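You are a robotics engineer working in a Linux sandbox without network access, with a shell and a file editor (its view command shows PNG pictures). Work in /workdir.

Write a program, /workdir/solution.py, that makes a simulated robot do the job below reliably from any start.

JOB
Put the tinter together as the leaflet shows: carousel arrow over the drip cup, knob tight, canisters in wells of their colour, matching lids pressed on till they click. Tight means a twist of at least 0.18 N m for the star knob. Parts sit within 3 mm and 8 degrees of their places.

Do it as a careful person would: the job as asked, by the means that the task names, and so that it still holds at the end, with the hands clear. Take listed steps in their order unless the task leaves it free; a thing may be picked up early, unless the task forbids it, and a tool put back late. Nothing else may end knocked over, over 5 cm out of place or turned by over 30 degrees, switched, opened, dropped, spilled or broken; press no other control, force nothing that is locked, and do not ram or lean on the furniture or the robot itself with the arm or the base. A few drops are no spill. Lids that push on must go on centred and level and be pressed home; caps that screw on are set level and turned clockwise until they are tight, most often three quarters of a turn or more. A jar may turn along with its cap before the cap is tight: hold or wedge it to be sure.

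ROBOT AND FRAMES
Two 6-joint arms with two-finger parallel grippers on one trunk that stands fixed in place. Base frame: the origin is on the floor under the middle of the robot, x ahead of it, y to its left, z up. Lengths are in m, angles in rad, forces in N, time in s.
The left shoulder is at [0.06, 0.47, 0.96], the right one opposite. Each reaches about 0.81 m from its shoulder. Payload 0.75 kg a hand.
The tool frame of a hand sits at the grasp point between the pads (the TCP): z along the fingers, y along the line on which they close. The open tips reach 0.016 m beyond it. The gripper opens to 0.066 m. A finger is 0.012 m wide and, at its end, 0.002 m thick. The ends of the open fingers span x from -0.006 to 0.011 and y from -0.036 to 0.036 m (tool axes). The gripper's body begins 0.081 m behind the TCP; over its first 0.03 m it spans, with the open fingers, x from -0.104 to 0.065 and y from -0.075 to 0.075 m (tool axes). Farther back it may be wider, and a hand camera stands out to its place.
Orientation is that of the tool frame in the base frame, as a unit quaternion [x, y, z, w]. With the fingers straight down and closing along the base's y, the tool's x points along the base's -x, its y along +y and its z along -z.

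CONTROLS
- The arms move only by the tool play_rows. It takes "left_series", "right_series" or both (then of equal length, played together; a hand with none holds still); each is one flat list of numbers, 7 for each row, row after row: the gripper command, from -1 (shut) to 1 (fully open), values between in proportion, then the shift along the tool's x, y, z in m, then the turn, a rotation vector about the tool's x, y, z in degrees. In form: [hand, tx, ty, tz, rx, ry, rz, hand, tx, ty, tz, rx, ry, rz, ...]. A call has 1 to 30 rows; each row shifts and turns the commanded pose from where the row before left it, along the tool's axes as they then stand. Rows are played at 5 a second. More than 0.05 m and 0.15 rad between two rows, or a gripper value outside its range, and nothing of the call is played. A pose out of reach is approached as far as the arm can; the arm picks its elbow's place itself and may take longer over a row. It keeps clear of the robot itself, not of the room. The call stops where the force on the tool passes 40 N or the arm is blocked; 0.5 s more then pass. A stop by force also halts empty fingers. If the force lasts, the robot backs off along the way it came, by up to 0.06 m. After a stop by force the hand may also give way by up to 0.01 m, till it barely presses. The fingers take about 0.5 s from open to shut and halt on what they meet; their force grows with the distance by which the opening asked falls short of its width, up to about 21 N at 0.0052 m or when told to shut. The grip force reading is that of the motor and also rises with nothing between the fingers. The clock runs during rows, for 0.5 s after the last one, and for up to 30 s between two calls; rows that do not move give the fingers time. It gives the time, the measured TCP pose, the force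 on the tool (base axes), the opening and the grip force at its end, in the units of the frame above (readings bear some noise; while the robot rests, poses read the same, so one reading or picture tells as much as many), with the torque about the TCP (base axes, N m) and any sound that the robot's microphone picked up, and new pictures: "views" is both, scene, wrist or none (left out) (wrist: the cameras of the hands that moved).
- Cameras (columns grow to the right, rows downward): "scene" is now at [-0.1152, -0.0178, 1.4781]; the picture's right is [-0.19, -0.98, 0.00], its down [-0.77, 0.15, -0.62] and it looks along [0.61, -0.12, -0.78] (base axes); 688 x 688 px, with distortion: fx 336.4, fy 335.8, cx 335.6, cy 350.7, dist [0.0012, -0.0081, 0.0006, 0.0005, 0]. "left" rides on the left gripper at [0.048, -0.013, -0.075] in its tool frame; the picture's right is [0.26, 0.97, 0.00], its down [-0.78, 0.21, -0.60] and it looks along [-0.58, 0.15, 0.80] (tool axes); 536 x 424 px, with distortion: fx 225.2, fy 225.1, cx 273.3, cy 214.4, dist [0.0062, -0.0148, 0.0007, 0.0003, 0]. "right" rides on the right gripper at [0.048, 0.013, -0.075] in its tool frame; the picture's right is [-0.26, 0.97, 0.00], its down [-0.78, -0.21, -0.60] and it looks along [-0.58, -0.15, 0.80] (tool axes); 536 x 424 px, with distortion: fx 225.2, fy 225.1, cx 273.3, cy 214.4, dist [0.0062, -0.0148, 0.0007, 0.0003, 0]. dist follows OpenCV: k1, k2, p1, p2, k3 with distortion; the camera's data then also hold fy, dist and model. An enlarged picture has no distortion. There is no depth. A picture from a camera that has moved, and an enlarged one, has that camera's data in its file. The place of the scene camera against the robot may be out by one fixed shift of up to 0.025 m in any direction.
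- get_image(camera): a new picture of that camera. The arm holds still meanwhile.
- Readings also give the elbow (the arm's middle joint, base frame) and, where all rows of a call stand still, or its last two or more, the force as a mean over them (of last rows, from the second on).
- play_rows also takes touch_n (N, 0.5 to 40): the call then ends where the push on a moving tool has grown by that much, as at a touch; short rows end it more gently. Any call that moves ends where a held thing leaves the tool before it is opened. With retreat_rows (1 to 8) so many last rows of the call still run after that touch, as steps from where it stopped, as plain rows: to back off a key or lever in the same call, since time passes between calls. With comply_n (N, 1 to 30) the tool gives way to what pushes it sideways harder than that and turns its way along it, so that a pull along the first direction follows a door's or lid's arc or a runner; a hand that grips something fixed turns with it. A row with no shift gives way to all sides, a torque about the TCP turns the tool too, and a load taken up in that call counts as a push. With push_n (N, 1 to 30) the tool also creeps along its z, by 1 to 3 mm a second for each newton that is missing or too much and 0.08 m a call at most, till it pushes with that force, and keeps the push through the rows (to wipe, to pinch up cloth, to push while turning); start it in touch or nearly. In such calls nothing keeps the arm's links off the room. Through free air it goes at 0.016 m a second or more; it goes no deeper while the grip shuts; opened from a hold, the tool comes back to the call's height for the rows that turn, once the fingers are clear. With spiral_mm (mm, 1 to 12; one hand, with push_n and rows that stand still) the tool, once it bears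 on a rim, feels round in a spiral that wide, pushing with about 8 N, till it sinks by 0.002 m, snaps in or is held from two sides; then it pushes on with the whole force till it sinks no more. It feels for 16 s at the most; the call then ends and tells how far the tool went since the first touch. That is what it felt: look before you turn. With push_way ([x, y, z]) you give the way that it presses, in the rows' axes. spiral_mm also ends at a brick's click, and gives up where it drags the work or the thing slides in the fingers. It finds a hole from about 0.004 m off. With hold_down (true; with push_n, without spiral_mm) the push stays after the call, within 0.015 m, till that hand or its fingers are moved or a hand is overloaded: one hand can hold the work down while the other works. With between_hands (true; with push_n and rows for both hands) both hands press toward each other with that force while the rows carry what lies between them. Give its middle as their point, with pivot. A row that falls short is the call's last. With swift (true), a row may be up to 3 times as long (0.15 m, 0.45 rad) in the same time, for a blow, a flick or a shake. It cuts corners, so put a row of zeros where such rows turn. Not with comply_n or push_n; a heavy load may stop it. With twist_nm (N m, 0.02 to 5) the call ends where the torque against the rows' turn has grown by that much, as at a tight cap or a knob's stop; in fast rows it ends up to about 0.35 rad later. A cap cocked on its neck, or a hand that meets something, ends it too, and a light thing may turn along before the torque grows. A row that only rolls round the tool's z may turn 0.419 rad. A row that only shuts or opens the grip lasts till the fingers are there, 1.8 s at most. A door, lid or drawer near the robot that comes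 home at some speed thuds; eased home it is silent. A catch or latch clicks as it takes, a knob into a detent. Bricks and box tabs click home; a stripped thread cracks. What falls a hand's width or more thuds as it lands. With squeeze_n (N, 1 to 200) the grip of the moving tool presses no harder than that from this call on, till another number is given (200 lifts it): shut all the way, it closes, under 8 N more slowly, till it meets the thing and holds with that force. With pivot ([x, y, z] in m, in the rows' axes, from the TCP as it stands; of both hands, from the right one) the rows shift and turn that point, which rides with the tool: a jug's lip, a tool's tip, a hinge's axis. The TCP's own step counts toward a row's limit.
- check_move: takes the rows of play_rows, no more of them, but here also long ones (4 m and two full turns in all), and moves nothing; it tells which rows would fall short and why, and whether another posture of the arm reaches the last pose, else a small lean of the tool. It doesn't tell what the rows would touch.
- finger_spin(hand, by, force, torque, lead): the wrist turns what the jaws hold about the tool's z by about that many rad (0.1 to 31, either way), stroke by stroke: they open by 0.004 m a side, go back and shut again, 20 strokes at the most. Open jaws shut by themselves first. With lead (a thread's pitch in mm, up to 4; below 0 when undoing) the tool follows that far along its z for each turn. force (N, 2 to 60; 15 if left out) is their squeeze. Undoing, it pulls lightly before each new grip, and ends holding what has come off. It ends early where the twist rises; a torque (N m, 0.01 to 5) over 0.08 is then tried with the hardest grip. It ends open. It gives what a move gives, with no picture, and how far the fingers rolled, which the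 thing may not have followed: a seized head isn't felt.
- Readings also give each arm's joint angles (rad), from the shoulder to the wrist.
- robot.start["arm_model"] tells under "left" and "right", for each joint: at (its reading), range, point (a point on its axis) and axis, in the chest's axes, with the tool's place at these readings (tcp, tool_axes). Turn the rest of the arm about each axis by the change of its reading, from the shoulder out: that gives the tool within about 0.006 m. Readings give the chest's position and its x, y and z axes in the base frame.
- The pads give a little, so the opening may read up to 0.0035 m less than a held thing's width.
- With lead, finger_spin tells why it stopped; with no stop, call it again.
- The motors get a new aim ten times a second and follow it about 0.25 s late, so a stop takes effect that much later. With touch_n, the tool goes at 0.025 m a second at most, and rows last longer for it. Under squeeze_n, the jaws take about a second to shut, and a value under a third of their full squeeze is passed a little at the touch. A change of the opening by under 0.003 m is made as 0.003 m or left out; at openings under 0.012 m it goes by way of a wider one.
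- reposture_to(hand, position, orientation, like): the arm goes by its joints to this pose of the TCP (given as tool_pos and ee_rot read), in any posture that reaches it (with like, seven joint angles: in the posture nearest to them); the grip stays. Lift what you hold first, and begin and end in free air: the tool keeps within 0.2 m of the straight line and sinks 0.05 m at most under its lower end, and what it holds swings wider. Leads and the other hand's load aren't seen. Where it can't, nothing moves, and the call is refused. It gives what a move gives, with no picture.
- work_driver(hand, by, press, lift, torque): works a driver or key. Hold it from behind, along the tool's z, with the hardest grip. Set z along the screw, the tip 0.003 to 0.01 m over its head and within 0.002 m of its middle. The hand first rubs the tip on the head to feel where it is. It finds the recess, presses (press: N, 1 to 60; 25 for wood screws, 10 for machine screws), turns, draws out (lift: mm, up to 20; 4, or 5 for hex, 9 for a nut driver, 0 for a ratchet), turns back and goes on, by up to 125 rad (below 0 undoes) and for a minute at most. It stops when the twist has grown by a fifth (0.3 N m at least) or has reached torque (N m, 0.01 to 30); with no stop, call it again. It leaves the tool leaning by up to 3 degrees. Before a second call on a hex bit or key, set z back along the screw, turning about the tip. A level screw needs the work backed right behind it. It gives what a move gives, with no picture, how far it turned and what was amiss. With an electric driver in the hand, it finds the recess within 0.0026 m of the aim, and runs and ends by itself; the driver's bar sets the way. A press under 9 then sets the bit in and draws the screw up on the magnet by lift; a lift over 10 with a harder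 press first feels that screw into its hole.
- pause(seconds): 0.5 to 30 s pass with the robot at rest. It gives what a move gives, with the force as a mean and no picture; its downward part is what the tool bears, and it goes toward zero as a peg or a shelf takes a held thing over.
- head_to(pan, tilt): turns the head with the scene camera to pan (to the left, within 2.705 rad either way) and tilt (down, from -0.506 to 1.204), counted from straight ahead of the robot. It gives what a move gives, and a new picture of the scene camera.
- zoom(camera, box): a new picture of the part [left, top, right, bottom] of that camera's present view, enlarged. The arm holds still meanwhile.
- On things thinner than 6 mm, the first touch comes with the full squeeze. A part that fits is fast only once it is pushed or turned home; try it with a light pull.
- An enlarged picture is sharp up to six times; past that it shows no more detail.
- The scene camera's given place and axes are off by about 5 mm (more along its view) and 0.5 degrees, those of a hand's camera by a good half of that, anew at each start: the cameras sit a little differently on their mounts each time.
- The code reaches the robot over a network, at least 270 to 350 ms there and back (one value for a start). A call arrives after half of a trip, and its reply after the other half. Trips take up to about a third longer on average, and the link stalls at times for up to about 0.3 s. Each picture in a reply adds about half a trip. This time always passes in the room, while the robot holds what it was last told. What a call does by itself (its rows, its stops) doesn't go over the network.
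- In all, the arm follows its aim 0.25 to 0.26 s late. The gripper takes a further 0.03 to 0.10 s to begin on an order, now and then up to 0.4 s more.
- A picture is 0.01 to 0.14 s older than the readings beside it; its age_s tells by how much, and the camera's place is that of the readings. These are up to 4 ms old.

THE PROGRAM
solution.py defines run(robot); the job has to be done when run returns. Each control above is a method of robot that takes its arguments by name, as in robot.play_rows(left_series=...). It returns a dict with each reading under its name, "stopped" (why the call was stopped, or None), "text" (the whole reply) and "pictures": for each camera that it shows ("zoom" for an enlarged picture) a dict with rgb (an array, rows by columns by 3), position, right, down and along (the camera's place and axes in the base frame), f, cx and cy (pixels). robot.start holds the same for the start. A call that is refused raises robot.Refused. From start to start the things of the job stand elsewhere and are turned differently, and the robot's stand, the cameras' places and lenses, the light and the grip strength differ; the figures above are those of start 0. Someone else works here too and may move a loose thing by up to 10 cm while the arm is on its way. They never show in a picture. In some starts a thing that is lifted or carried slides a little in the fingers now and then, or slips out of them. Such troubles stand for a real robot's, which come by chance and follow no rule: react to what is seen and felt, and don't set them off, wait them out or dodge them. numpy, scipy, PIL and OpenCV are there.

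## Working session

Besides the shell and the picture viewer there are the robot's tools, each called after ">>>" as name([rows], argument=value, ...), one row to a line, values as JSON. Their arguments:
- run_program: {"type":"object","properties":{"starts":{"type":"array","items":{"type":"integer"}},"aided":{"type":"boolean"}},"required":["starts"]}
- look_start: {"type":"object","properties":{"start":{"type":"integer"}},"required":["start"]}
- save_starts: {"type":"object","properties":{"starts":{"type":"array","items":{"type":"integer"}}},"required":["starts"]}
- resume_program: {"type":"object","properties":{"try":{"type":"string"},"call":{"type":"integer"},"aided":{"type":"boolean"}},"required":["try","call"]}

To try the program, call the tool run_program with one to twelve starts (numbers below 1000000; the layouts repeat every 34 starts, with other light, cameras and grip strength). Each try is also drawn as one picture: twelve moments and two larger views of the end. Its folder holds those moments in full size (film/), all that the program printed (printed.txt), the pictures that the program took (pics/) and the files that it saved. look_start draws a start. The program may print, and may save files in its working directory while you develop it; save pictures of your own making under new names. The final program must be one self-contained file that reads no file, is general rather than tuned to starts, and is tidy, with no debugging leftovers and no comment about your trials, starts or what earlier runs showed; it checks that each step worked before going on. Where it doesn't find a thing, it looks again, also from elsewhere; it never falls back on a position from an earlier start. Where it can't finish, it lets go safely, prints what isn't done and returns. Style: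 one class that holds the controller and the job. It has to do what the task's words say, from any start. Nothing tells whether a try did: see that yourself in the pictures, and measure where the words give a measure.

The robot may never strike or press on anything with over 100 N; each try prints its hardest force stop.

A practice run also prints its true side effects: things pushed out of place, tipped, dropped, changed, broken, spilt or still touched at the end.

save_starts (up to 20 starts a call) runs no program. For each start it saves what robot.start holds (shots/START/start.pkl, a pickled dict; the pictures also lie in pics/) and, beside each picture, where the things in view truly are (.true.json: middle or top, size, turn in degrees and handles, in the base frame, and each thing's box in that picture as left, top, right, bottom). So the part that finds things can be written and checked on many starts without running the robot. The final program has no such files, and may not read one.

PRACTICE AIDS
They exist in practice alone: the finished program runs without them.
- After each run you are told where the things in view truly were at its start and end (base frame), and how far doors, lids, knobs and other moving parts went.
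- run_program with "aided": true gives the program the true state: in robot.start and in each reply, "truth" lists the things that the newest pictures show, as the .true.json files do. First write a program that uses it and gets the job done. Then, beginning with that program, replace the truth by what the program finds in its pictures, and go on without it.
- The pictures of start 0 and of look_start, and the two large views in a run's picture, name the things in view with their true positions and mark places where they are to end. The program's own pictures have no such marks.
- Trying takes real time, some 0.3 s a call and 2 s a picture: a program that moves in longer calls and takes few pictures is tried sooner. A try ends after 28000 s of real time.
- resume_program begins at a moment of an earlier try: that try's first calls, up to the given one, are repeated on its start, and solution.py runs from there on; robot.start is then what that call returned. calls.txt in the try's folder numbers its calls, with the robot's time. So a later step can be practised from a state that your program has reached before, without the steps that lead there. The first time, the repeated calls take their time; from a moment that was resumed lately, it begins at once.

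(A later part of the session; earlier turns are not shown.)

```bash
cd /workdir; head -c 29000 src/h_job.py
```

```text
    # ---- planning

    def places_for(self, part, seat):
        """For each arm, the ways to hold the part at the seat."""
        frame = pose_of(seat)
        obstacles = [thing for thing in self.things if thing is not part] + [body(part.name, frame)]
        leans = LEANS if stands(part.pose) else ANY_LEAN
        return {arm.name: grasps_at(arm, part.kind, frame, seat.depth + HOVER, obstacles, leans) for arm in self.arms}

    def takes(self, parts):
        """For each arm and part, the ways to take it."""
        return [(arm, part, grasps_at(arm, part.kind, part.pose, LIFT, self.things, LEANS if stands(part.pose) else ANY_LEAN))
                for arm in self.arms for part in parts]

    def free_spots(self, part, radius, near=(0.3, 0.0)):
        """A few places on the table with this much room for the part, the nearest first."""
        spots = table_spots(0.02, (0.3, 0.7), (-0.5, 0.45))
        others, chosen = [thing for thing in self.things if thing is not part], []
        if part.kind != 'carousel':
            others += finished_top(self.named('base')[0])[:1]
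        for spot in spots[np.argsort(np.linalg.norm(spots[:, :2] - near, axis=1))]:
            if len(chosen) < 5 and all(np.linalg.norm(spot - other) > 0.05 for other in chosen):
                if gaps_to(others, np.array([[*spot + z * UP, radius] for z in (0.005, 0.07)]))[:-2].min() > 0:
                    chosen.append(spot)
        return chosen

    def waysides(self, part):
        """Seats where the part can stand for a while; a plunger stands only in a barrel."""
        if part.kind == 'plunger':
            taken = [other.seat.host for other in self.named('plunger') if other.seat]
            return [seat_on(host, 'plunger', wayside=True) for host in self.things if host.kind == 'canister' and host not in taken]
        return [seat_at(upright(spot)) for spot in self.free_spots(part, footprint(part) + 0.02)]

    @staticmethod
    def moves(takes, puts, seat, extra=0.0):
        """The best move to the seat for each of the takes: (cost, take, put, arm, part, seat)."""
        pairs = [best_pair(ways, puts[arm.name], HANDLING[part.kind].period) for arm, part, ways in takes]
        return [(cost + extra, take, put, arm, part, seat) for (cost, take, put), (arm, part, _) in zip(pairs, takes)]

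    def plan(self, parts, seat):
        """Moves toward the seat for the parts, a fallen one first; by way of a wayside if no one grasp serves well."""
        parts = [part for part in parts if not stands(part.pose)][:1] or parts
        part, takes, period = parts[0], self.takes(parts), HANDLING[parts[0].kind].period
        puts = self.places_for(part, seat)
        moves = self.moves(takes, {name: ways[ways[:, 1] >= 0] for name, ways in puts.items()}, seat)
        if min(move[0] for move in moves) > 9:
            for wayside in self.waysides(part):
                stops = self.places_for(part, wayside)
                for turn in HEADINGS if period else [0]:
                    turned = {name: ways - turn * np.eye(9)[2] for name, ways in stops.items()}
                    onward = min(best_pair(turned[name], puts[name], period)[0] for name in puts)
                    stop = Record(**{**vars(wayside), 'local': wayside.local @ upright([0, 0, 0], turn)})
                    moves += self.moves(takes, turned, stop, 3 + (onward if stands(part.pose) else min(onward, 8)))
        if min(move[0] for move in moves) > 25 and not stands(part.pose):
            moves += self.plan_laying(part, takes)
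        return moves

    def plan_laying(self, part, takes):
        """Moves that lay a fallen part down elsewhere, turned so that it can be stood up from there."""
        moves = []
        for spot in self.free_spots(part, part.shape.reach + 0.03)[:2]:
            for rest, yaw in product(FALLEN[part.kind][:1 + (part.kind == 'canister')], HEADINGS[::3]):
                stop = seat_at(upright(spot, yaw) @ rest)
                puts = self.places_for(part, stop)
                onward = min(ways[np.abs(ways[:, 1]) < 61 * DEG, 0].min(initial=np.inf) for ways in puts.values())
                moves += self.moves(takes, puts, stop, 20 + 2 * onward)
        return moves

    def plan_strokes(self, knob):
        """The arm, the first grasp and the angle of the best stroke for turning the knob."""
        options = []
        for arm in self.arms:
            ways = grasps_at(arm, 'knob', knob.pose, LIFT, self.things, np.r_[-LEANS[2:], LEANS[2:]])
            for way in ways:
                last, cost = way, way[0]
                for angle in HEADINGS[1:13]:
                    onward = ways[(ways[:, 1] == way[1]) & (np.abs(wrapped(ways[:, 2] - way[2] + angle)) < DEG)
                                  & (np.abs(ways[:, 3:] - last[3:]).max(1) < 0.45)]
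                    if not len(onward):
                        break
                    last, cost = onward[0], max(cost, onward[0, 0])
                    options.append((cost + 8 / angle, arm, way, angle))
        if not options:
            raise RuntimeError('no hand can turn the knob')
        return min(options, key=lambda option: option[0])[1:]

    def in_the_way(self):
        """A loose part that the finished carousel would hit or leave out of reach, if there is one."""
        top = finished_top(self.named('base')[0])
        for part in self.things:
            gap = np.linalg.norm(part.pose[:2, 3] - top[0].pose[:2, 3]) - footprint(top[0]) - footprint(part)
            if is_loose(part) and part.kind not in ('carousel', 'plunger') and gap < 0.06:
                costs = [grasps_at(arm, part.kind, part.pose, LIFT, self.things + top)[:, 0].min(initial=99) for arm in self.arms]
                if gap < 0.012 or min(costs) > 3:
                    return part
        return None

    # ---- taking and putting

    def approach(self, arm, part, tool, like, opening):
        """Brings the open hand down to the part, to the pose that tool() gives, looking on the way."""
        self.park(self.other(arm))
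        self.travel(arm, nearest(readings_for(arm, shifted(tool(), LIFT * UP)), like))
        self.set_jaws(arm, opening)
        for heights in ([0.022], [0.008, 0]):
            self.look(arm)
            if is_loose(part) and part.seen > 8 and part.support < 0.25:
                self.doubted.append(part)
                self.forget(part)
                raise RuntimeError(f'the {part.name} is not where it was')
            if any(thing.missed for thing in self.things):
                raise RuntimeError('something has been moved')
            self.glide(arm, *(shifted(tool(), height * UP) for height in heights), pace=0.012)

    def take(self, arm, part, way):
        """Grips the part and lifts it."""
        data = HANDLING[part.kind]

        def grasp():
            tool = part.pose @ grasp_on(part.kind, *way[1:3])
            tips = carry(tool, [FINGER[k] * MM + [0, side * (data.width + JAW_ROOM) / 2, 0] for k in (0, 1) for side in (1, -1)])
            return shifted(tool, max(TABLE_Z - tips[:, 2].min(), 0) * UP)

        self.approach(arm, part, grasp, way[3:], data.width + JAW_ROOM)
        self.set_jaws(arm, 0, squeeze_n=200)
        self.say('  width %.1f' % (arm.width * 1e3), 'miss', step_between(grasp(), arm.tool) * 1e3, int(part.seen), part.support)  # dev
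        if abs(arm.width - data.width) > 5 * MM:
            raise RuntimeError(f'the fingers missed the {part.name}')
        grip = inverse(arm.tool) @ part.pose
        arm.held, arm.grip = part, shifted(grip, [0, -carry(grip, data.height * UP)[1], 0])
        home = part.seat or seat_at(part.pose, RACK_DEPTH * (part.kind == 'plunger' and stands(part.pose)))
        arm.home, part.seat, self.sounds = (home, 0, way[3:]), None, ''
        self.look(arm)
        self.glide(arm, shifted(arm.tool, 0.01 * UP), shifted(arm.tool, max(LIFT, home.depth + HOVER) * UP), pace=0.012)
        self.look(arm)

    def put(self, arm, seat, turn, like):
        """Brings the held part to the seat, lowers it in stage by stage and lets go; where it catches, it aims anew."""
        part = arm.held

        def frame():
            return pose_of(seat) @ upright([0, 0, 0], turn)

        def over(height, aside=0.0):
            return shifted(frame(), height * UP + aside) @ inverse(arm.grip)

        def height():
            return part.pose[2, 3] - frame()[2, 3]

        self.travel(arm, nearest(readings_for(arm, over(seat.depth + HOVER)), like))
        self.look(arm)
        self.glide(arm, over(seat.depth + 8 * MM), pace=8 * MM)
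        self.look(arm)
        for mouth in seat.mouths:
            for attempt in range(13):
                aside = about_z(2.4 * attempt)[0] * 0.7 * MM * np.sqrt(max(attempt - 1, 0))
                if attempt or mouth < seat.depth:
                    self.glide(arm, over(mouth + 6 * MM, aside), pace=8 * MM, free=False)
                    self.look(arm)
                self.say('  above', mouth * 1e3, step_between(frame(), part.pose) * 1e3)  # dev
                self.glide(arm, over(mouth + 2 * MM, aside), over(mouth - 6 * MM, aside), pace=3 * MM, free=False)
                self.look(arm)
                self.say('  PECK', part.name, mouth * 1e3, attempt, step_between(frame(), part.pose) * 1e3)  # dev
                if height() < max(mouth - 3 * MM, mouth / 2) + 0.15 * MM * attempt:
                    break
            else:
                raise RuntimeError(f'the {part.name} does not go into its place')
        for push in (3, 6):
            self.glide(arm, over(min(height(), 8 * MM)), over(0), pace=6 * MM, free=False, push=push)
            self.look(arm)
            self.say('  seen', step_between(frame(), part.pose) * 1e3)  # dev
            if height() < 2.5 * MM:
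                break
        if height() > 12 * MM:
            raise RuntimeError(f'the {part.name} does not go home')
        self.let_go(arm, seat, frame())

    def let_go(self, arm, seat, frame):
        """Opens the hand, lifts it clear and checks that the part has stayed; the black parts show too little for that."""
        part = arm.held
        self.glide(arm, arm.tool, free=False)
        arm.held, part.seat, part.pose = None, seat if seat.host else None, frame
        self.set_jaws(arm, HANDLING[part.kind].width + JAW_ROOM)
        self.glide(arm, shifted(arm.tool, 0.01 * UP), shifted(arm.tool, LIFT * UP), pace=0.012)
        self.look(arm, part)
        miss, part.pose = step_between(frame, part.pose), frame
        self.say('  left', miss * 1e3, int(part.seen), part.support)  # dev
        if part.kind not in ('knob', 'stirrer') and seat.host:
            if part.seen > 8 and (part.support < 0.25 or miss[2] > 4.5 * MM):
                part.seat = Record(**{**vars(seat), 'wayside': True})
                raise RuntimeError(f'the {part.name} does not sit in its place')
            part.pose = nudged(frame, miss * [1, 1, 0, 0, 0, 1])

    def make(self, moves):
        """Makes the cheapest of the moves."""
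        cost, take, put, arm, part, seat = min(moves, key=lambda move: move[0], default=(np.inf,) * 6)
        if cost == np.inf:
            raise RuntimeError('no hand can bring the part to its place')
        self.say(part.name, arm.name, 'lean/heading', take[1:3] / DEG, put[2] / DEG, 'cost', take[0], put[0], seat.local[:3, 3] * 1e3 if seat.wayside else 'final')  # dev
        self.take(arm, part, take)
        self.put(arm, seat, put[2] - take[2], put[3:])

    # ---- fastening

    def tighten(self, knob):
        """Turns the knob clockwise, stroke by stroke, till the pads slip on it at well over the twist that is asked."""
        arm, way, angle = self.plan_strokes(knob)
        self.say('strokes', arm.name, way[1:3] / DEG, angle / DEG, way[0], way[3:])  # dev
        axes, spacer, twists = knob.pose[:3, :3], self.named('spacer')[0], self.twists

        def grasp(turn=0.0):
            return pose(knob.pose[:3, 3], axes) @ grasp_on('knob', way[1], way[2] - turn)

        def gap():
            return knob.pose[2, 3] - spacer.pose[2, 3] - 2 * spacer.shape.half[2]

        self.approach(arm, knob, grasp, way[3:], HANDLING['knob'].width + JAW_ROOM)
        turns = np.linspace(0, angle, int(angle / 0.12) + 2)
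        for _ in range(int(20 * np.pi / angle)):
            self.set_jaws(arm, 0, squeeze_n=25)
            if abs(arm.width - HANDLING['knob'].width) > 5 * MM:
                raise RuntimeError('the fingers missed the knob')
            reply = self.glide(arm, *map(grasp, turns[1:]), free=False, push=1)
            twists.append(reply[arm.name + '_wrist_torque'][2])
            self.say('stroke', len(twists), arm.width * 1e3, reply[arm.name + '_grasp_force'], step_between(grasp(angle), arm.tool) * 1e3, 'T', np.array(reply[arm.name + '_wrist_torque']) * 100, self.heard(reply))  # dev
            knob.pose = shifted(knob.pose, -min(angle / (2 * np.pi) * KNOB_PITCH, gap()) * UP)
            self.set_jaws(arm, 40 * MM)
            self.glide(arm, *map(grasp, turns[-2::-1]))
            if len(twists) > 4 and min(twists[-2:]) > np.median(twists) + 0.2:
                break
        else:
            raise RuntimeError('the knob does not get tight')
        self.glide(arm, shifted(arm.tool, 0.01 * UP), shifted(arm.tool, LIFT * UP), pace=0.012)
        self.say('  gap', gap() * 1e3)  # dev
        knob.pose, knob.fast = shifted(knob.pose, -gap() * UP), True

    def press_home(self, lid):
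        """Presses the lid with a fingertip on each side of the stirrer, harder each time, till it is heard to snap."""
        ways = [(way[0] + np.abs(way[3:] - arm.joints).sum(), arm, way) for arm, _, ways in self.takes([lid]) for way in ways]
        if not ways:
            raise RuntimeError(f'no hand can press the {lid.name}')
        _, arm, way = min(ways, key=lambda option: option[0])
        axes = lid.pose[:3, :3] @ leaning(way[2], way[1])

        def tips(height):
            return pose(lid.pose[:3, 3] + (2 * lid.shape.half[2] + height) * UP - axes @ FINGERTIP, axes)

        self.approach(arm, lid, lambda: tips(5 * MM), way[3:], 20 * MM)
        for force in (25, 34, 44, 56):
            self.press(arm, tips(0), force)
            lid.fast = 'snap' in self.sounds or 'click' in self.sounds
            if lid.fast:
                break
        self.glide(arm, tips(10 * MM), tips(LIFT), pace=0.012)
        if not lid.fast:
            raise RuntimeError(f'the {lid.name} does not click')

    # ---- the job

    def fitted(self, name, host):
        """The part of this name that sits on the host, if there is one."""
        return next((part for part in self.named(name) if not is_loose(part) and part.seat.host.name == host), None)

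    def done(self, name, host):
        part = self.fitted(name, host)
        if name == 'knob' and part and self.cfg.get('loose'):  # dev
            return True  # dev
        return part is not None and (part.fast or part.kind not in ('knob', 'lid'))

    def advance(self, name, host):
        """Makes one move toward having a part of this name fitted to the host."""
        for needed in (host, name):
            if len(self.named(needed)) < STOCK[needed]:
                self.scout(needed)
        fitted, parts = self.fitted(name, host), [part for part in self.named(name) if is_loose(part)]
        if fitted:
            (self.tighten if name == 'knob' else self.press_home)(fitted)
        elif not parts or not self.named(host):
            raise RuntimeError(f'the {host if parts else name} is not to be seen')
        elif name == 'carousel' and (part := self.in_the_way()):
            takes, spots = self.takes([part]), self.free_spots(part, footprint(part) + 0.045, part.pose[:2, 3])
            stops = [seat_at(upright(spot)) for spot in spots]
            self.make([move for stop in stops for move in self.moves(takes, self.places_for(part, stop), stop)])
        else:
            self.make(self.plan(parts, seat_on(self.named(host)[0], name)))

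    def withdraw(self, arm):
        """After a mishap: puts back what the hand holds, or failing that lets it go where it is, and lifts the hand clear."""
        if arm.held:
            try:
                self.swing(arm, self.raised(arm, arm.joints, HANDLING[arm.held.kind].mouths[0] + HOVER))
                self.put(arm, *arm.home)
            except RuntimeError as mishap:  # dev
                self.say('MISHAP', 'in withdrawing', mishap)  # dev
                if arm.held:
                    self.forget(arm.held)
                arm.held = None
        if not arm.parked:
            self.set_jaws(arm, arm.width + JAW_ROOM)
            self.swing(arm, self.raised(arm, arm.joints, LIFT))

    def fit_part(self, name, host):
        """Fits one part of this name to the host; after a mishap it maps the table anew and tries again."""
        self.doubted, trouble = [], None
        for _ in range(12):
            try:
                if trouble:
                    for arm in self.arms:
                        self.withdraw(arm)
                    self.survey()
                trouble = None
                if not self.done(name, host):
                    self.advance(name, host)
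            except RuntimeError as mishap:
                self.say('MISHAP', mishap)  # dev
                trouble = mishap
            if self.done(name, host) and not trouble:
                return
        raise RuntimeError(trouble or f'the {name} could not be brought to its place')

    def prepare(self):
        self.survey()
        for arm in self.arms:
            self.find_camera(arm)

    def steps(self):
        """The leaflet's steps in order: a part's name and the name of what it goes on."""
        steps = [('cup', 'base'), ('carousel', 'base'), ('spacer', 'carousel'), ('knob', 'base')]
        steps += [(paint + ' canister', 'carousel') for paint in WELL_ANGLES]
        for name in ('stirrer', '{} lid', 'plunger'):
            steps += [(name.format(paint), paint + ' canister') for paint in WELL_ANGLES]
        return steps
```

```bash
cd /workdir; cat src/c_vision.py
```

```text
# ---------------------------------------------------------------- edge matching

def view_of(picture):
    """An undistorted picture with its pinhole data and the camera's pose as the robot gives it."""
    focal = np.array([picture['f'], picture.get('fy', picture['f'])])
    centre = np.array([picture['cx'], picture['cy']])
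    rgb = np.ascontiguousarray(picture['rgb'])
    blind = np.zeros(rgb.shape[:2], np.uint8)
    if picture.get('dist') is not None:
        lens = np.array([[focal[0], 0, centre[0]], [0, focal[1], centre[1]], [0, 0, 1]])
        dist = np.array(picture['dist'], float)
        rgb = cv2.undistort(rgb, lens, dist)
        blind = (cv2.undistort(blind + 255, lens, dist) < 250).astype(np.uint8)
    blind[[0, -1]] = blind[:, [0, -1]] = 1
    axes = np.column_stack([picture['right'], picture['down'], picture['along']])
    return Record(rgb=cv2.GaussianBlur(rgb.astype(np.float32), (0, 0), 0.6), focal=focal, centre=centre, slopes={},
                  blind=cv2.dilate(blind, np.ones((7, 7), np.uint8)),
                  given=pose(picture['position'], Rotation.from_matrix(axes).as_matrix()))


def project(view, camera, points):
    local = carry(inverse(camera), points)
    return local[..., :2] / np.maximum(local[..., 2:], 1e-4) * view.focal + view.centre


def rays(view, camera, pixels):
    """Unit directions through the pixels."""
    flat = (np.asarray(pixels, float) - view.centre) / view.focal
    ways = np.concatenate([flat, np.ones_like(flat[..., :1])], -1) @ camera[:3, :3].T
    return ways / np.linalg.norm(ways, axis=-1, keepdims=True)


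def mask_fingers(view, mount, width, pieces=(FINGER, KNUCKLE), margin=0.8 * MM):
    """Marks as blind what the fingers hide from the camera at this mount."""
    for piece in pieces:
        for side in (1, -1):
            corners = (piece * MM + [0, width / 2, 0]) * [1, side, 1]
            hull = cv2.convexHull(np.clip(project(view, mount, corners), -2e4, 2e4).astype(np.int32))
            cv2.fillConvexPoly(view.blind, hull, 1)
            cv2.polylines(view.blind, [hull], True, 1, int(4 + 20 * margin * view.focal[0]))


def tone(rgb):
    """Colour on a scale where differences don't depend on exposure or colour cast."""
    return np.log(np.asarray(rgb, np.float32) + 25)


def cast_on_shape(form, origin, ways):
    """Distance and colour of the first face that each ray meets."""
    depth, colour = np.full(len(ways), np.inf), np.zeros((len(ways), 3))
    rows = np.arange(len(ways))
    if len(form.faces):
        cx, cy, r0, z0, r1, z1, gap_x, gap_y, gap_cos = form.faces.T
        ox, oy, oz = origin[0] - cx, origin[1] - cy, origin[2] - z0
        dx, dy, dz = ways.T[:, :, None]
        flat = z0 == z1
        slope = (r1 - r0) / np.where(flat, 1, z1 - z0)
        radius = r0 + slope * oz
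        a, b = dx * dx + dy * dy - (slope * dz) ** 2, ox * dx + oy * dy - radius * slope * dz
        root = np.sqrt(b * b - a * (ox * ox + oy * oy - radius * radius))
        best = np.full(a.shape, np.inf)
        for t in ((-b - root) / a, (-b + root) / a):
            t = np.where(flat, -oz / dz, t)
            x, y = ox + t * dx, oy + t * dy
            r = np.hypot(x, y)
            share = np.where(flat, (r - r0) / (r1 - r0), (oz + t * dz) / (z1 - z0))
            met = (t > 0) & (share >= 0) & (share <= 1) & (x * gap_x + y * gap_y <= gap_cos * r)
            best = np.where(met & (t < best), t, best)
        first = best.argmin(1)
        depth, colour = best[rows, first], form.colours[first]
    for normals, offsets, colours in form.prisms:
        rate = ways @ normals.T
        t = (offsets - normals @ origin) / rate
        enter = np.where(rate < 0, t, -np.inf)
        first = enter.argmax(1)
        enter = enter[rows, first]
        met = (enter > 0) & (enter < np.where(rate > 0, t, np.inf).min(1)) & (enter < depth)
        depth[met], colour[met] = enter[met], colours[first[met]]
    return depth, colour


def cast(bodies, origin, ways):
    """Distance, colour and index of the body (-1 for the table) that each ray meets first."""
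    with np.errstate(all='ignore'):
        depth = np.where(ways[:, 2] < 0, (TABLE_Z - origin[2]) / ways[:, 2], 10.0) + 1e-4
        colour, owner = np.tile(np.array(PAINT['table'], float), (len(ways), 1)), np.full(len(ways), -1)
        for index, thing in enumerate(bodies):
            middle = carry(thing.pose, thing.shape.middle) - origin
            near = np.flatnonzero(middle @ middle - (ways @ middle) ** 2 < thing.shape.reach ** 2)
            if len(near):
                t, paint = cast_on_shape(thing.shape, carry(inverse(thing.pose), origin), ways[near] @ thing.pose[:3, :3])
                first = t < depth[near]
                depth[near[first]], colour[near[first]], owner[near[first]] = t[first], paint[first], index
    return depth, colour, owner


def outline(form, eye, spacing):
    """Points and tangents along the edges and silhouettes of a shape, seen from eye in its own frame."""
    points, tangents = [], []
    for cx, cy, r, z, gap_x, gap_y, gap_cos in form.circles:
        angles = np.linspace(0, 2 * np.pi, int(np.clip(2 * np.pi * r / spacing, 12, 160)), endpoint=False)
        angles = angles[np.cos(angles) * gap_x + np.sin(angles) * gap_y < gap_cos - 0.03]
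        c, s = np.cos(angles), np.sin(angles)
        points.append(np.c_[cx + r * c, cy + r * s, z + 0 * c])
        tangents.append(np.c_[-s, c, 0 * c])
    lines = list(form.lines)
    for cx, cy, r0, z0, r1, z1, gap_x, gap_y, gap_cos in form.faces[form.faces[:, 3] != form.faces[:, 5]]:
        cosine = (r0 + (r1 - r0) / (z1 - z0) * (eye[2] - z0)) / max(np.hypot(eye[0] - cx, eye[1] - cy), 1e-9)
        if abs(cosine) < 1:
            for angle in np.arctan2(eye[1] - cy, eye[0] - cx) + np.array([1, -1]) * np.arccos(cosine):
                c, s = np.cos(angle), np.sin(angle)
                if c * gap_x + s * gap_y < gap_cos:
                    lines.append(np.array([[cx + r0 * c, cy + r0 * s, z0], [cx + r1 * c, cy + r1 * s, z1]]))
    for start, end in lines:
        length = np.linalg.norm(end - start)
        count = min(int(length * np.linalg.norm(np.cross(end - start, eye - start))
                        / (length * np.linalg.norm(eye - start)) / spacing), 40)
        points.append(start + np.outer((np.arange(count) + 1) / (count + 1), end - start))
        tangents.append(np.tile((end - start) / length, (count, 1)))
    return np.vstack(points), np.vstack(tangents)


def visible_edges(view, camera, bodies, wanted, pitch=5.0):
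    """Edge samples of the wanted bodies that the view should show, with the change of tone across each."""
    eye, (height, width) = camera[:3, 3], view.blind.shape
    found = []
    for index in wanted:
        thing = bodies[index]
        middle = carry(inverse(camera) @ thing.pose, thing.shape.middle)
        bound = (np.maximum(view.centre, [width, height] - view.centre) / view.focal) * middle[2]
        if middle[2] < -thing.shape.reach or np.any(np.abs(middle[:2]) > bound + 2 * thing.shape.reach):
            continue
        local, tangents = outline(thing.shape, carry(inverse(thing.pose), eye), pitch * np.linalg.norm(middle) / view.focal[0])
        points = carry(thing.pose, local)
        pixels = project(view, camera, points)
        along = project(view, camera, points + 1e-4 * tangents @ thing.pose[:3, :3].T) - pixels
        keep = np.all((pixels > 0) & (pixels < [width - 1, height - 1]), 1) & ((points - eye) @ camera[:3, 2] > 0.02)
        keep[keep] = view.blind[pixels[keep, 1].astype(int), pixels[keep, 0].astype(int)] == 0
        normals = along[keep, ::-1] * [-1, 1] / np.linalg.norm(along[keep], axis=1)[:, None]
        found.append((np.full(keep.sum(), index), local[keep], points[keep], pixels[keep], normals))
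    if not found:
        found = [(np.zeros(0, int), np.zeros((0, 3)), np.zeros((0, 3)), np.zeros((0, 2)), np.zeros((0, 2)))]
    owner, local, points, pixels, normals = (np.concatenate(column) for column in zip(*found))
    sides = pixels + np.array([-1.6, -0.15, 0.15, 1.6])[:, None, None] * normals
    depth, colour, _ = cast(bodies, eye, rays(view, camera, sides.reshape(-1, 2)))
    depth, tones = depth.reshape(4, -1), tone(colour).reshape(4, -1, 3)
    distance = np.linalg.norm(points - eye, axis=1)
    change = tones[3] - tones[0]
    clean = np.linalg.norm(change - (tones[2] - tones[1]), axis=1) < 0.5 * np.linalg.norm(change, axis=1)
    keep = (depth[1:3].max(0) > distance - 0.7 * MM) & (np.abs(depth[1:3] - distance).min(0) < 4 * MM)
    keep &= (depth.min(0) > distance - 12 * MM) & clean & (np.linalg.norm(change, axis=1) > 0.25)
    return Record(owner=owner[keep], local=local[keep], points=points[keep], pixels=pixels[keep], normals=normals[keep],
                  change=change[keep])


def some(edges, chosen):
    return Record(**{name: column[chosen] for name, column in vars(edges).items()})


def likeness(seen, expected):
    """0 to 1: how well a change of tone agrees with the expected one; shadows make brightness count for less."""
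    seen, expected = (change - 0.6 * change.mean(-1, keepdims=True) for change in (seen, expected))
    size = np.linalg.norm(expected, axis=-1)
    along = np.sum(seen * expected, -1) / size
    agreement = np.clip(along / (np.linalg.norm(seen, axis=-1) + 0.01), 0, 1)
    return agreement ** 6 * np.clip(along / size / 0.5, 0, 1)


def edge_scores(view, pixels, normals, change, blur):
    """Mean likeness of the edges for each row of trial pixels (trials x edges x 2), on a blurred picture."""
    if blur not in view.slopes:
        soft = cv2.GaussianBlur(tone(view.rgb), (0, 0), blur)
        view.slopes[blur] = [cv2.Sobel(soft, cv2.CV_32F, k, 1 - k, scale=0.2 * np.hypot(blur, 1)) for k in (1, 0)]
    scores = []
    normals = np.broadcast_to(normals, pixels.shape).astype(np.float32)
    for part in np.array_split(np.arange(len(pixels)), len(pixels) // 4000 + 1):
        where = pixels[part].astype(np.float32)
        dx, dy = (cv2.remap(slope, where, None, cv2.INTER_NEAREST) for slope in view.slopes[blur])
        scores.append(likeness(dx * normals[part, :, :1] + dy * normals[part, :, 1:], change).mean(1))
    return np.concatenate(scores)


def image_motion(view, camera, points, pivot):
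    """Pixel motion (points x 2 x 6) of the points when they are shifted and turned about the pivot."""
    local = carry(inverse(camera), points)
    by_shift = np.zeros((len(points), 2, 3))
    by_shift[:, 0, 0] = by_shift[:, 1, 1] = 1
    by_shift[:, :, 2] = -local[:, :2] / local[:, 2:]
    by_shift = (by_shift * view.focal[:, None] / local[:, 2, None, None]) @ camera[:3, :3].T
    return np.concatenate([by_shift, np.cross((points - pivot)[:, None], by_shift)], 2)


def rough_step(view, camera, edges, pivot, doubt):
    """The step of these edges about the pivot that suits the picture best: a narrowing random search."""
    dice = np.random.default_rng(0)
    edges = some(edges, dice.permutation(len(edges.owner))[:220])
    if len(edges.owner) < 8:
        return np.zeros(6)
    motion = image_motion(view, camera, edges.points, pivot) @ doubt
    reach = np.median(np.linalg.norm(motion, axis=(1, 2)))
    trials = np.vstack([np.zeros(6), 1.3 * dice.standard_normal((1200, 6))])
    for narrowing in (0.4, 0.2, 0.1, 0):
        blur = float(np.clip(2 ** np.round(np.log2(reach * (narrowing + 0.05) * 0.5)), 1, 4))
        pixels = edges.pixels + np.einsum('nij,tj->tni', motion, trials, optimize=True)
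        scores = edge_scores(view, pixels, edges.normals, edges.change, blur)
        best = trials[np.argsort(-scores * np.exp(-0.01 * np.sum(trials ** 2, 1)))[:10]]
        trials = np.vstack([best, np.repeat(best, 50, 0) + narrowing * dice.standard_normal((500, 6))])
    return doubt @ best[0]


def match_edges(view, edges, reach):
    """For each sample, the offset along its normal to the likeliest edge in the picture, and its likeness."""
    if not len(edges.owner):
        return np.zeros(0), np.zeros(0)
    offsets = np.arange(-reach - 3, reach + 3.1, 0.5)
    across = edges.normals[:, None, ::-1] * [-1, 1]
    where = edges.pixels[:, None] + offsets[:, None] * edges.normals[:, None]
    profile = sum(cv2.remap(view.rgb, (where + k * across).astype(np.float32), None, cv2.INTER_LINEAR,
                            borderMode=cv2.BORDER_REPLICATE) for k in (-1.2, 0, 1.2)) / 3
    tones = tone(profile)
    like = likeness(tones[:, 10:-2] - tones[:, 2:-10], edges.change[:, None])
    rise = np.sum((profile[:, 2:] - profile[:, :-2]) * edges.change[:, None], 2)
    before, here, after = rise[:, 4:-6], rise[:, 5:-5], rise[:, 6:-4]
    peak = (here >= before) & (here > after) & (here > 0)
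    offsets = offsets[6:-6]
    strength = np.sqrt(np.abs(here) / (np.abs(here).max(1, keepdims=True) + 1e-6))
    best = np.argmax(peak * like * strength / (1 + (offsets / reach) ** 2), 1)
    at = np.arange(len(best)), best
    bend = np.minimum(before[at] + after[at] - 2 * here[at], -1e-6)
    return offsets[best] + np.clip(0.25 * (before[at] - after[at]) / bend, -0.5, 0.5), like[at] * peak[at]


def fit(views, camera, camera_spread, bodies, spreads, reaches=(5, 3, 2)):
    """Refines the camera's pose and those of the bodies in spreads (index -> spread) on the views' edges.

    Bodies are changed in place and get .seen (edge samples) and .support (the share that matched).
    Returns the camera's pose and its covariance."""
    wanted = list(spreads)
    scale = block_diag(camera_spread, *spreads.values())
    starts, camera_start = [bodies[i].pose for i in wanted], camera
    state = np.zeros(len(scale))
    for reach in reaches:
        rows, gaps, likes, owners = [np.zeros((0, len(scale)))], [[]], [[]], [[]]
        for view in views:
            edges = visible_edges(view, camera, bodies, wanted)
            gap, like = match_edges(view, edges, reach)
            row = np.zeros((len(gap), len(scale)))
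            row[:, :6] = -np.einsum('ni,nij->nj', edges.normals, image_motion(view, camera, edges.points, camera[:3, 3]))
            for k, index in enumerate(wanted, 1):
                own = edges.owner == index
                motion = image_motion(view, camera, edges.points[own], bodies[index].pose[:3, 3])
                row[own, 6 * k:6 * k + 6] = np.einsum('ni,nij->nj', edges.normals[own], motion)
            for column, part in zip((rows, gaps, likes, owners), (row @ scale, gap, like, edges.owner)):
                column.append(part)
        rows, gaps, likes, owners = map(np.concatenate, (rows, gaps, likes, owners))
        step = np.zeros(len(scale))
        for width in np.geomspace(reach, max(0.2 * reach, 0.5), 6):
            weights = likes * (likes > 0.15) / (1 + ((gaps - rows @ step) / width) ** 2) ** 2
            system = (rows.T * weights) @ rows + np.eye(len(scale))
            step = np.linalg.solve(system, rows.T @ (weights * gaps) - state)
        state += step
        moves = (scale @ state).reshape(-1, 6)
        camera = nudged(camera_start, moves[0])
        for index, start, move in zip(wanted, starts, moves[1:]):
            bodies[index].pose = nudged(start, move)
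    good = (np.abs(gaps - rows @ step) < 1.0) & (likes > 0.25)
    for index in wanted:
        own = owners == index
        bodies[index].seen, bodies[index].support = own.sum(), good[own].sum() / max(own.sum(), 1)
    return camera, camera_spread @ np.linalg.inv(system)[:6, :6] @ camera_spread.T


def find_mount(view, mount, width):
    """The camera's true pose in the tool frame, from the outline of the fingers, and the share that matched."""
    aloft = pose([0, 0, 2], rotation([np.pi, 0, 0]))
    fingers = [body(name, aloft @ pose([0, side * width / 2, 0])) for name, side in (('finger', 1), ('other finger', -1))]
    mask_fingers(view, mount, width, [KNUCKLE], 3 * MM)
    camera, _ = fit([view], aloft @ mount, spread(2, 2, 2, .2, .2, .2), fingers, dict.fromkeys((0, 1), FIXED),
                    reaches=(12, 6, 3, 2))
    return inverse(aloft) @ camera, min(finger.support for finger in fingers)
```

```bash
cd /workdir; cat src/d_search.py dev/harness.py; cat dev/show.py; ls dev tools runs | head -100
```

```text
# ---------------------------------------------------------------- finding parts on the table

def panorama(views):
    """One wide view from several enlargements by the same camera."""
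    first = views[0]
    camera, corners = first.given, []
    for view in views:
        height, width = view.blind.shape
        ways = rays(view, view.given, [(0, 0), (width, 0), (0, height), (width, height)])
        corners.append(project(first, camera, camera[:3, 3] + ways))
    low, high = np.min(corners, (0, 1)), np.max(corners, (0, 1))
    width, height = (high - low).astype(int)
    whole = Record(rgb=np.zeros((height, width, 3), np.float32), blind=np.ones((height, width), np.uint8),
                   focal=first.focal, centre=first.centre - low, given=camera, slopes={})
    for view, corner in zip(views, corners):
        frame = np.float32([(0, 0), (1, 0), (0, 1), (1, 1)]) * np.float32(view.blind.shape[::-1])
        warp = cv2.getPerspectiveTransform(frame, np.float32(corner - low))
        new = (cv2.warpPerspective(1 - view.blind, warp, (width, height)) > 0) & (whole.blind > 0)
        rgb = cv2.warpPerspective(view.rgb, warp, (width, height))
        if np.any(whole.blind == 0):
            both = (cv2.warpPerspective(1 - view.blind, warp, (width, height)) > 0) & ~new
            rgb *= whole.rgb[both].mean(0) / rgb[both].mean(0) if both.any() else 1
        whole.rgb[new], whole.blind[new] = rgb[new], 0
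    return whole


def table_spots(pitch, ahead=(0.22, 0.86), aside=(-0.72, 0.60)):
    x, y = np.meshgrid(np.arange(*ahead, pitch), np.arange(*aside, pitch))
    return np.c_[x.ravel(), y.ravel(), np.full(x.size, TABLE_Z)]


def tint(rgb):
    """Hue and brightness, on scales where a difference of 1 means another paint."""
    rgb = np.asarray(rgb, np.float32) + 12
    light = rgb.sum(-1, keepdims=True)
    return np.concatenate([rgb / light / 0.1, np.log(light) / 0.75], -1)


def resemblance(seen, expected):
    """0 to 1: how alike two tints are."""
    return 1 / (1 + 0.7 * np.sum((seen - expected) ** 2, -1)) ** 2


def sampled(image, pixels):
    column, row = np.moveaxis(np.clip(pixels + 0.5, 0, np.array(image.shape[1::-1]) - 1).astype(int), -1, 0)
    return image[row, column]


def balance(view, camera):
    """Gives the view its tints, corrected for exposure and colour cast by the colour of the table."""
    rgb = np.where(view.blind[..., None], np.nan, view.rgb)
    table = np.nanmedian(sampled(rgb, project(view, camera, table_spots(0.01, (0.28, 0.76), (-0.6, 0.5)))), 0)
    view.tints = tint(rgb * (PAINT['table'] / table))


def patch_round(view, camera, thing, count=56):
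    """A square grid of pixels that covers the body."""
    middle = carry(thing.pose, thing.shape.middle)
    half = 1.2 * thing.shape.reach * view.focal[0] / carry(inverse(camera), middle)[2]
    steps = np.linspace(-half, half, count)
    return project(view, camera, middle) + np.stack(np.meshgrid(steps, steps), -1).reshape(-1, 2)


def telling(tints):
    """Which of these tints can be told from the table's."""
    return resemblance(tints, tint(PAINT['table'])) < 0.5


def swatches(view, camera, thing, count=56):
    """Points on a body, the more the more telling its paint, points just round it, and the tints expected there."""
    ways = rays(view, camera, patch_round(view, camera, thing, count))
    depth, colour, owner = cast([thing], camera[:3, 3], ways)
    apart, nearest = distance_transform_edt(owner.reshape(count, count) < 0, return_indices=True)
    points = camera[:3, 3] + ways * depth.reshape(count, count)[tuple(nearest)].reshape(-1, 1)
    dice, tints = np.random.default_rng(0), tint(colour)
    weights = telling(tints) * (1 - resemblance(tints, tint(PAINT['table']))) ** 2
    inside = dice.choice(len(ways), (24, 3), p=weights / weights.sum(dtype=float))
    chosen = np.c_[inside, dice.choice(np.flatnonzero((apart > 1.5) & (apart < 4)), 24)].ravel()
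    return points[chosen], tints[chosen]


def likely_poses(view, camera, name, rest, yaws, spots):
    """Yields poses on the table for a shape that rests like this, first those whose colours best suit the picture.

    A yaw of None stands for a round shape."""
    eye, scored = camera[:3, 3], []
    bearings = np.arctan2(*(spots - eye)[:, 1::-1].T)
    middle = np.linalg.norm(project(view, camera, spots) - np.array(view.blind.shape[::-1]) / 2, axis=1).argmin()
    for yaw in yaws:
        turns = bearings if yaw is None else np.full(len(spots), yaw)
        stand = upright(spots[middle], turns[middle])
        points, tints = swatches(view, camera, body(name, stand @ rest))
        left = np.arange(len(spots))
        for used in (16, len(points)):
            left = left[:len(spots) // 15 + 200] if used > 16 else left
            x, y, z = carry(inverse(stand), points[:used]).T
            c, s = np.cos(turns[left, None]), np.sin(turns[left, None])
            places = spots[left, None] + np.stack([c * x - s * y, s * x + c * y, z + 0 * c], -1)
            alike = resemblance(sampled(view.tints, project(view, camera, places)), tints[:used])
            shown = np.sum(~np.isnan(alike), 1)
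            scores = np.nansum(np.log(0.05 + alike), 1) / np.maximum(shown, 1) - 9 * (shown < 0.35 * used)
            left, scores = left[np.argsort(-scores)], np.sort(scores)[::-1]
        scored.append(np.c_[scores, spots[left], turns[left]])
    scored = np.vstack(scored)
    while len(scored):
        best = scored[scored[:, 0].argmax()]
        yield upright(best[1:4], best[4]) @ rest
        scored = scored[np.linalg.norm(scored[:, 1:4] - best[1:4], axis=1) > 0.022]


def best_turn(view, camera, known, thing):
    """The pose of a body, turned about its own axis to where its edges best suit the picture."""
    scores = {}
    for turn in np.arange(0, TURN_PERIOD[thing.kind], 7.5 * DEG):
        trial = body(thing.name, thing.pose @ upright([0, 0, 0], turn))
        edges = visible_edges(view, camera, known + [trial], [len(known)], 2.5)
        gaps, likes = match_edges(view, edges, 3)
        scores[turn] = np.sum(likes / (1 + (gaps / 2) ** 2) - 0.2)
    return thing.pose @ upright([0, 0, 0], max(scores, key=scores.get))


def colour_support(view, camera, bodies, index):
    """How well the picture shows the body's colours where they differ from the table's."""
    pixels = patch_round(view, camera, bodies[index], 40)
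    _, colour, owner = cast(bodies, camera[:3, 3], rays(view, camera, pixels))
    seen = sampled(view.tints, pixels)
    own = (owner == index) & telling(tint(colour)) & ~np.isnan(seen[:, 0])
    return resemblance(seen[own], tint(colour[own])).sum() / max(own.sum(), 5)


def search(view, camera, known, name, count, rest):
    """Bodies of this name that the view may show beside the known ones, resting like this on the table, with scores."""
    kind, large = name.split()[-1], SHAPES[name].reach > 0.08
    spots = table_spots(0.007, (0.6, 0.86), (-0.25, 0.35)) if kind == 'leaflet' else table_spots(0.007 if large else 0.003)
    spots = spots[np.all(np.abs(project(view, camera, spots) / view.blind.shape[::-1] - 0.5) < 0.5, 1)]
    yaws = {'leaflet': range(-20, 21, 5), 'base': range(-40, 41, 10), 'carousel': range(0, 360, 20)}.get(kind)
    if abs(rest[2, 2]) < 0.5:
        yaws = range(0, 360, 15)
    found, doubt = [], spread(12, 12, 0, 0, 0, 6) if large else spread(3, 3, 0, 0, 0, 5)
    frames = likely_poses(view, camera, name, rest, [None] if yaws is None else np.array(yaws) * DEG, spots)
    free = (frame for frame in frames if not any(clash(body(name, frame), other) for other in known))
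    for frame in islice(free, 2 * count + 3):
        thing = body(name, frame)
        bodies, index = known + [thing], len(known)
        if large:
            edges = visible_edges(view, camera, bodies, [index], 3)
            thing.pose = nudged(frame, rough_step(view, camera, edges, frame[:3, 3], doubt))
        fit([view], camera, FIXED, bodies, {index: doubt}, (6, 3, 2))
        if yaws is None and kind in TURN_PERIOD and thing.support > 0.3:
            thing.pose = best_turn(view, camera, known, thing)
            fit([view], camera, FIXED, bodies, {index: doubt}, (3, 2))
        thing.score = thing.support * min(thing.seen / 25, 1) * colour_support(view, camera, bodies, index)
        found.append(thing)
    return [thing for thing in found if thing.score > (0.05 if large else 0.15)]


def best_apart(found, known, count):
    """The likeliest of the bodies that were found, so far as they clash with nothing. Fallen ones are less likely."""
    chosen = []
    for thing in sorted(found, key=lambda other: -other.score * (1 if stands(other.pose) else 0.8)):
        if len(chosen) < count and not any(clash(thing, other) for other in known + chosen):
            chosen.append(thing)
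    return chosen


def clash(one, other):
    """Whether the middle of one body lies within the other's bounds, or nearly."""
    if (one.kind, other.kind) == ('plunger', 'rack'):
        return False
    gaps = carry(inverse(other.pose) @ one.pose, one.shape.middle * UP) - other.shape.middle
    depth = one.shape.half[2] if stands(one.pose) and stands(other.pose) else 0.008
    return np.all(np.abs(gaps) < other.shape.half * [0.7, 0.7, 1] + [0.008, 0.008, depth])
exec(open('/workdir/tools/lib.py').read())
import io, traceback, copyreg
class _P(pickle.Pickler):
    def persistent_id(self,o):
        for n,s in SHAPES.items():
            if o is s: return n
        return None
class _U(pickle.Unpickler):
    def persistent_load(self,p): return SHAPES[p]
def dump(o,path):
    with open(path,'wb') as f: _P(f).dump(o)
def undump(path):
    with open(path,'rb') as f: return _U(f).load()
class Proxy:
    def __init__(s,r): s.r=r; s.start=r.start; s.Refused=r.Refused; s.n=0; s.last=r.start; s.log=[]
    def __getattr__(s,k):
        f=getattr(s.r,k)
        def g(**a):
            s.n+=1
            try: r=f(**a)
            except s.Refused as e:
                with open('trace.txt','a') as o: print('   REFUSED',k,{x:np.round(y,3).tolist() if isinstance(y,list) else y for x,y in a.items()},file=o)
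                raise
            if 'time_s' in r: s.last=r
            s.log.append((s.n,k,a,{x:y for x,y in r.items() if x!='pictures'})); return r
        return g
def fmt(x):
    if isinstance(x,np.ndarray): return '['+' '.join('%.1f'%v if abs(v)>=1 or True else '%.2f'%v for v in x.ravel())+']'
    if isinstance(x,(float,np.floating)): return '%.2f'%x
    return str(x)
class Dev(Assembler):
    nlook=0; traces=None; pictures=True
    def say(s,*a):
        with open('trace.txt','a') as f: print('%d t%.0f'%(s.robot.n,s.robot.last['time_s']),*map(fmt,a),file=f)
        if a[0] in ('MISHAP','STOP','refused'): print('%d t%.0f'%(s.robot.n,s.robot.last['time_s']),*[fmt(x)[:90] for x in a],flush=True)
    def heard(s,reply): return reply.get('heard') or ''
    def truth(s,n): return [(t['centre'],t['yaw']) for t in s.robot.last.get('truth',[]) if n in t['name']]
    def trace(s,tag,arm,q,way,free,goal):
        s.traces=(s.traces or [])+[(s.robot.n,arm.name,q,arm.joints,way,free,arm.bias,arm.held and arm.held.kind,step_between(goal,arm.tool))]
    def shown(s,tag,view,cam):
        save([overlay(view,cam,s.things,1)],'%s_%d.jpg'%(tag,s.robot.n),1)
    def looked(s,arm,views,before,cam,slid):
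        low=[(t.name,int(t.seen),round(float(t.support),2)) for t in s.things if t.seen>=20 and t.support<.45 and t.kind!='leaflet' and t is not arm.held]
        h=arm.held
        s.say('    look',step_between(before,cam)*1e3,*(('held',int(h.seen),h.support,slid*1e3) if h else ()),low or '')
        if s.pictures: save([overlay(v,cam,s.things,2 if k==0 else 1) for k,v in enumerate(views)],'look_%d.jpg'%s.robot.n,len(views))
    def checkpoint(s,step):
        st={k:v for k,v in vars(s).items() if k not in('robot','traces')}
        dump((step,st,{k:v for k,v in s.robot.start.items()}),'state_%d.pkl'%s.robot.n); s.say('== checkpoint',step)
def begin(robot):
    P=Proxy(robot); cfg=json.load(open('/workdir/dev/cfg.json'))
    if robot.start['time_s']>0:
        step,st,start=undump('/workdir/runs/%s/state_%d.pkl'%(cfg['try'],cfg['call']))
        job=Dev.__new__(Dev); vars(job).update(st); job.robot=P; P.n=cfg['call']; P.start=start
    else:
        job=Dev(P); step=None
    job.cfg=cfg
    return job,step,cfg
def finish(job):
    job.checkpoint(99)
    pickle.dump((job.robot.log,job.traces),open('log.pkl','wb'))
def run_steps(robot):
    job,step,cfg=begin(robot)
    try:
        if step is None: job.prepare(); step=0
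        for k,(name,host) in enumerate(job.steps()):
            if step<=k<cfg['until'] and k not in cfg.get('skip',[]):
                job.checkpoint(k); job.fit_part(name,host)
        job.checkpoint(cfg['until']); job.survey(); print('END', [n for n,h in job.steps()[:cfg['until']] if not job.done(n,h)])
    except Exception: traceback.print_exc(file=__import__('sys').stdout)
    finish(job)
import pickle,sys,numpy as np
log,tr=pickle.load(open('/workdir/runs/%s/log.pkl'%sys.argv[1],'rb'))
a,b=int(sys.argv[2]),int(sys.argv[3])
for n,k,args,r in log:
    if a<=n<=b:
        h=args.get('hand') or args.get('camera') or ('left' if 'left_series' in args else 'right')
        if k in('get_image','zoom') or h=='scene': continue
        print(n,k,h,'t%.1f'%r['time_s'],r[h+'_tool_pos'],'w',r[h+'_gripper_width'],'g',r[h+'_grasp_force'],'F',r[h+'_contact_force'],'T',r[h+'_wrist_torque'],'q',r[h+'_joint angles'] if '-q' in sys.argv else '',r['stopped'] or '',[ (x,y) for x,y in r.items() if 'sound' in x or 'hear' in x] or '')
        if '-t' in sys.argv: print(r['text'])
dev:
armerr.pkl
bench_search.py
bundle.py
cfg.json
colours.pkl
data.py
dims.py
fric.pkl
harness.py
maps.pkl
plan_test.py
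s6.pkl
show.py
src_v1
stats.py
t_survey.py

runs:
003_start0
004_start0
005_start14
005_start6
006_start40
006_start6
007_start1
007_start2
008_start102
008_start103
008_start104
009_start105
009_start106
009_start107
009_start109
009_start110
009_start111
009_start112
009_start113
010_start105
011_start105
012_start105
012_start139
013_start102
013_start105
014_start105
015_start105
016_start105
017_start105
018_start102
018_start105
019_start105
019_start139
020_start102
020_start104
021_start104
021_start114
021_start115
021_start116
022_start104
022_start114
023_start102
023_start114
023_start115
023_start116

tools:
common.py
dist.py
lib.py
mont.py
```

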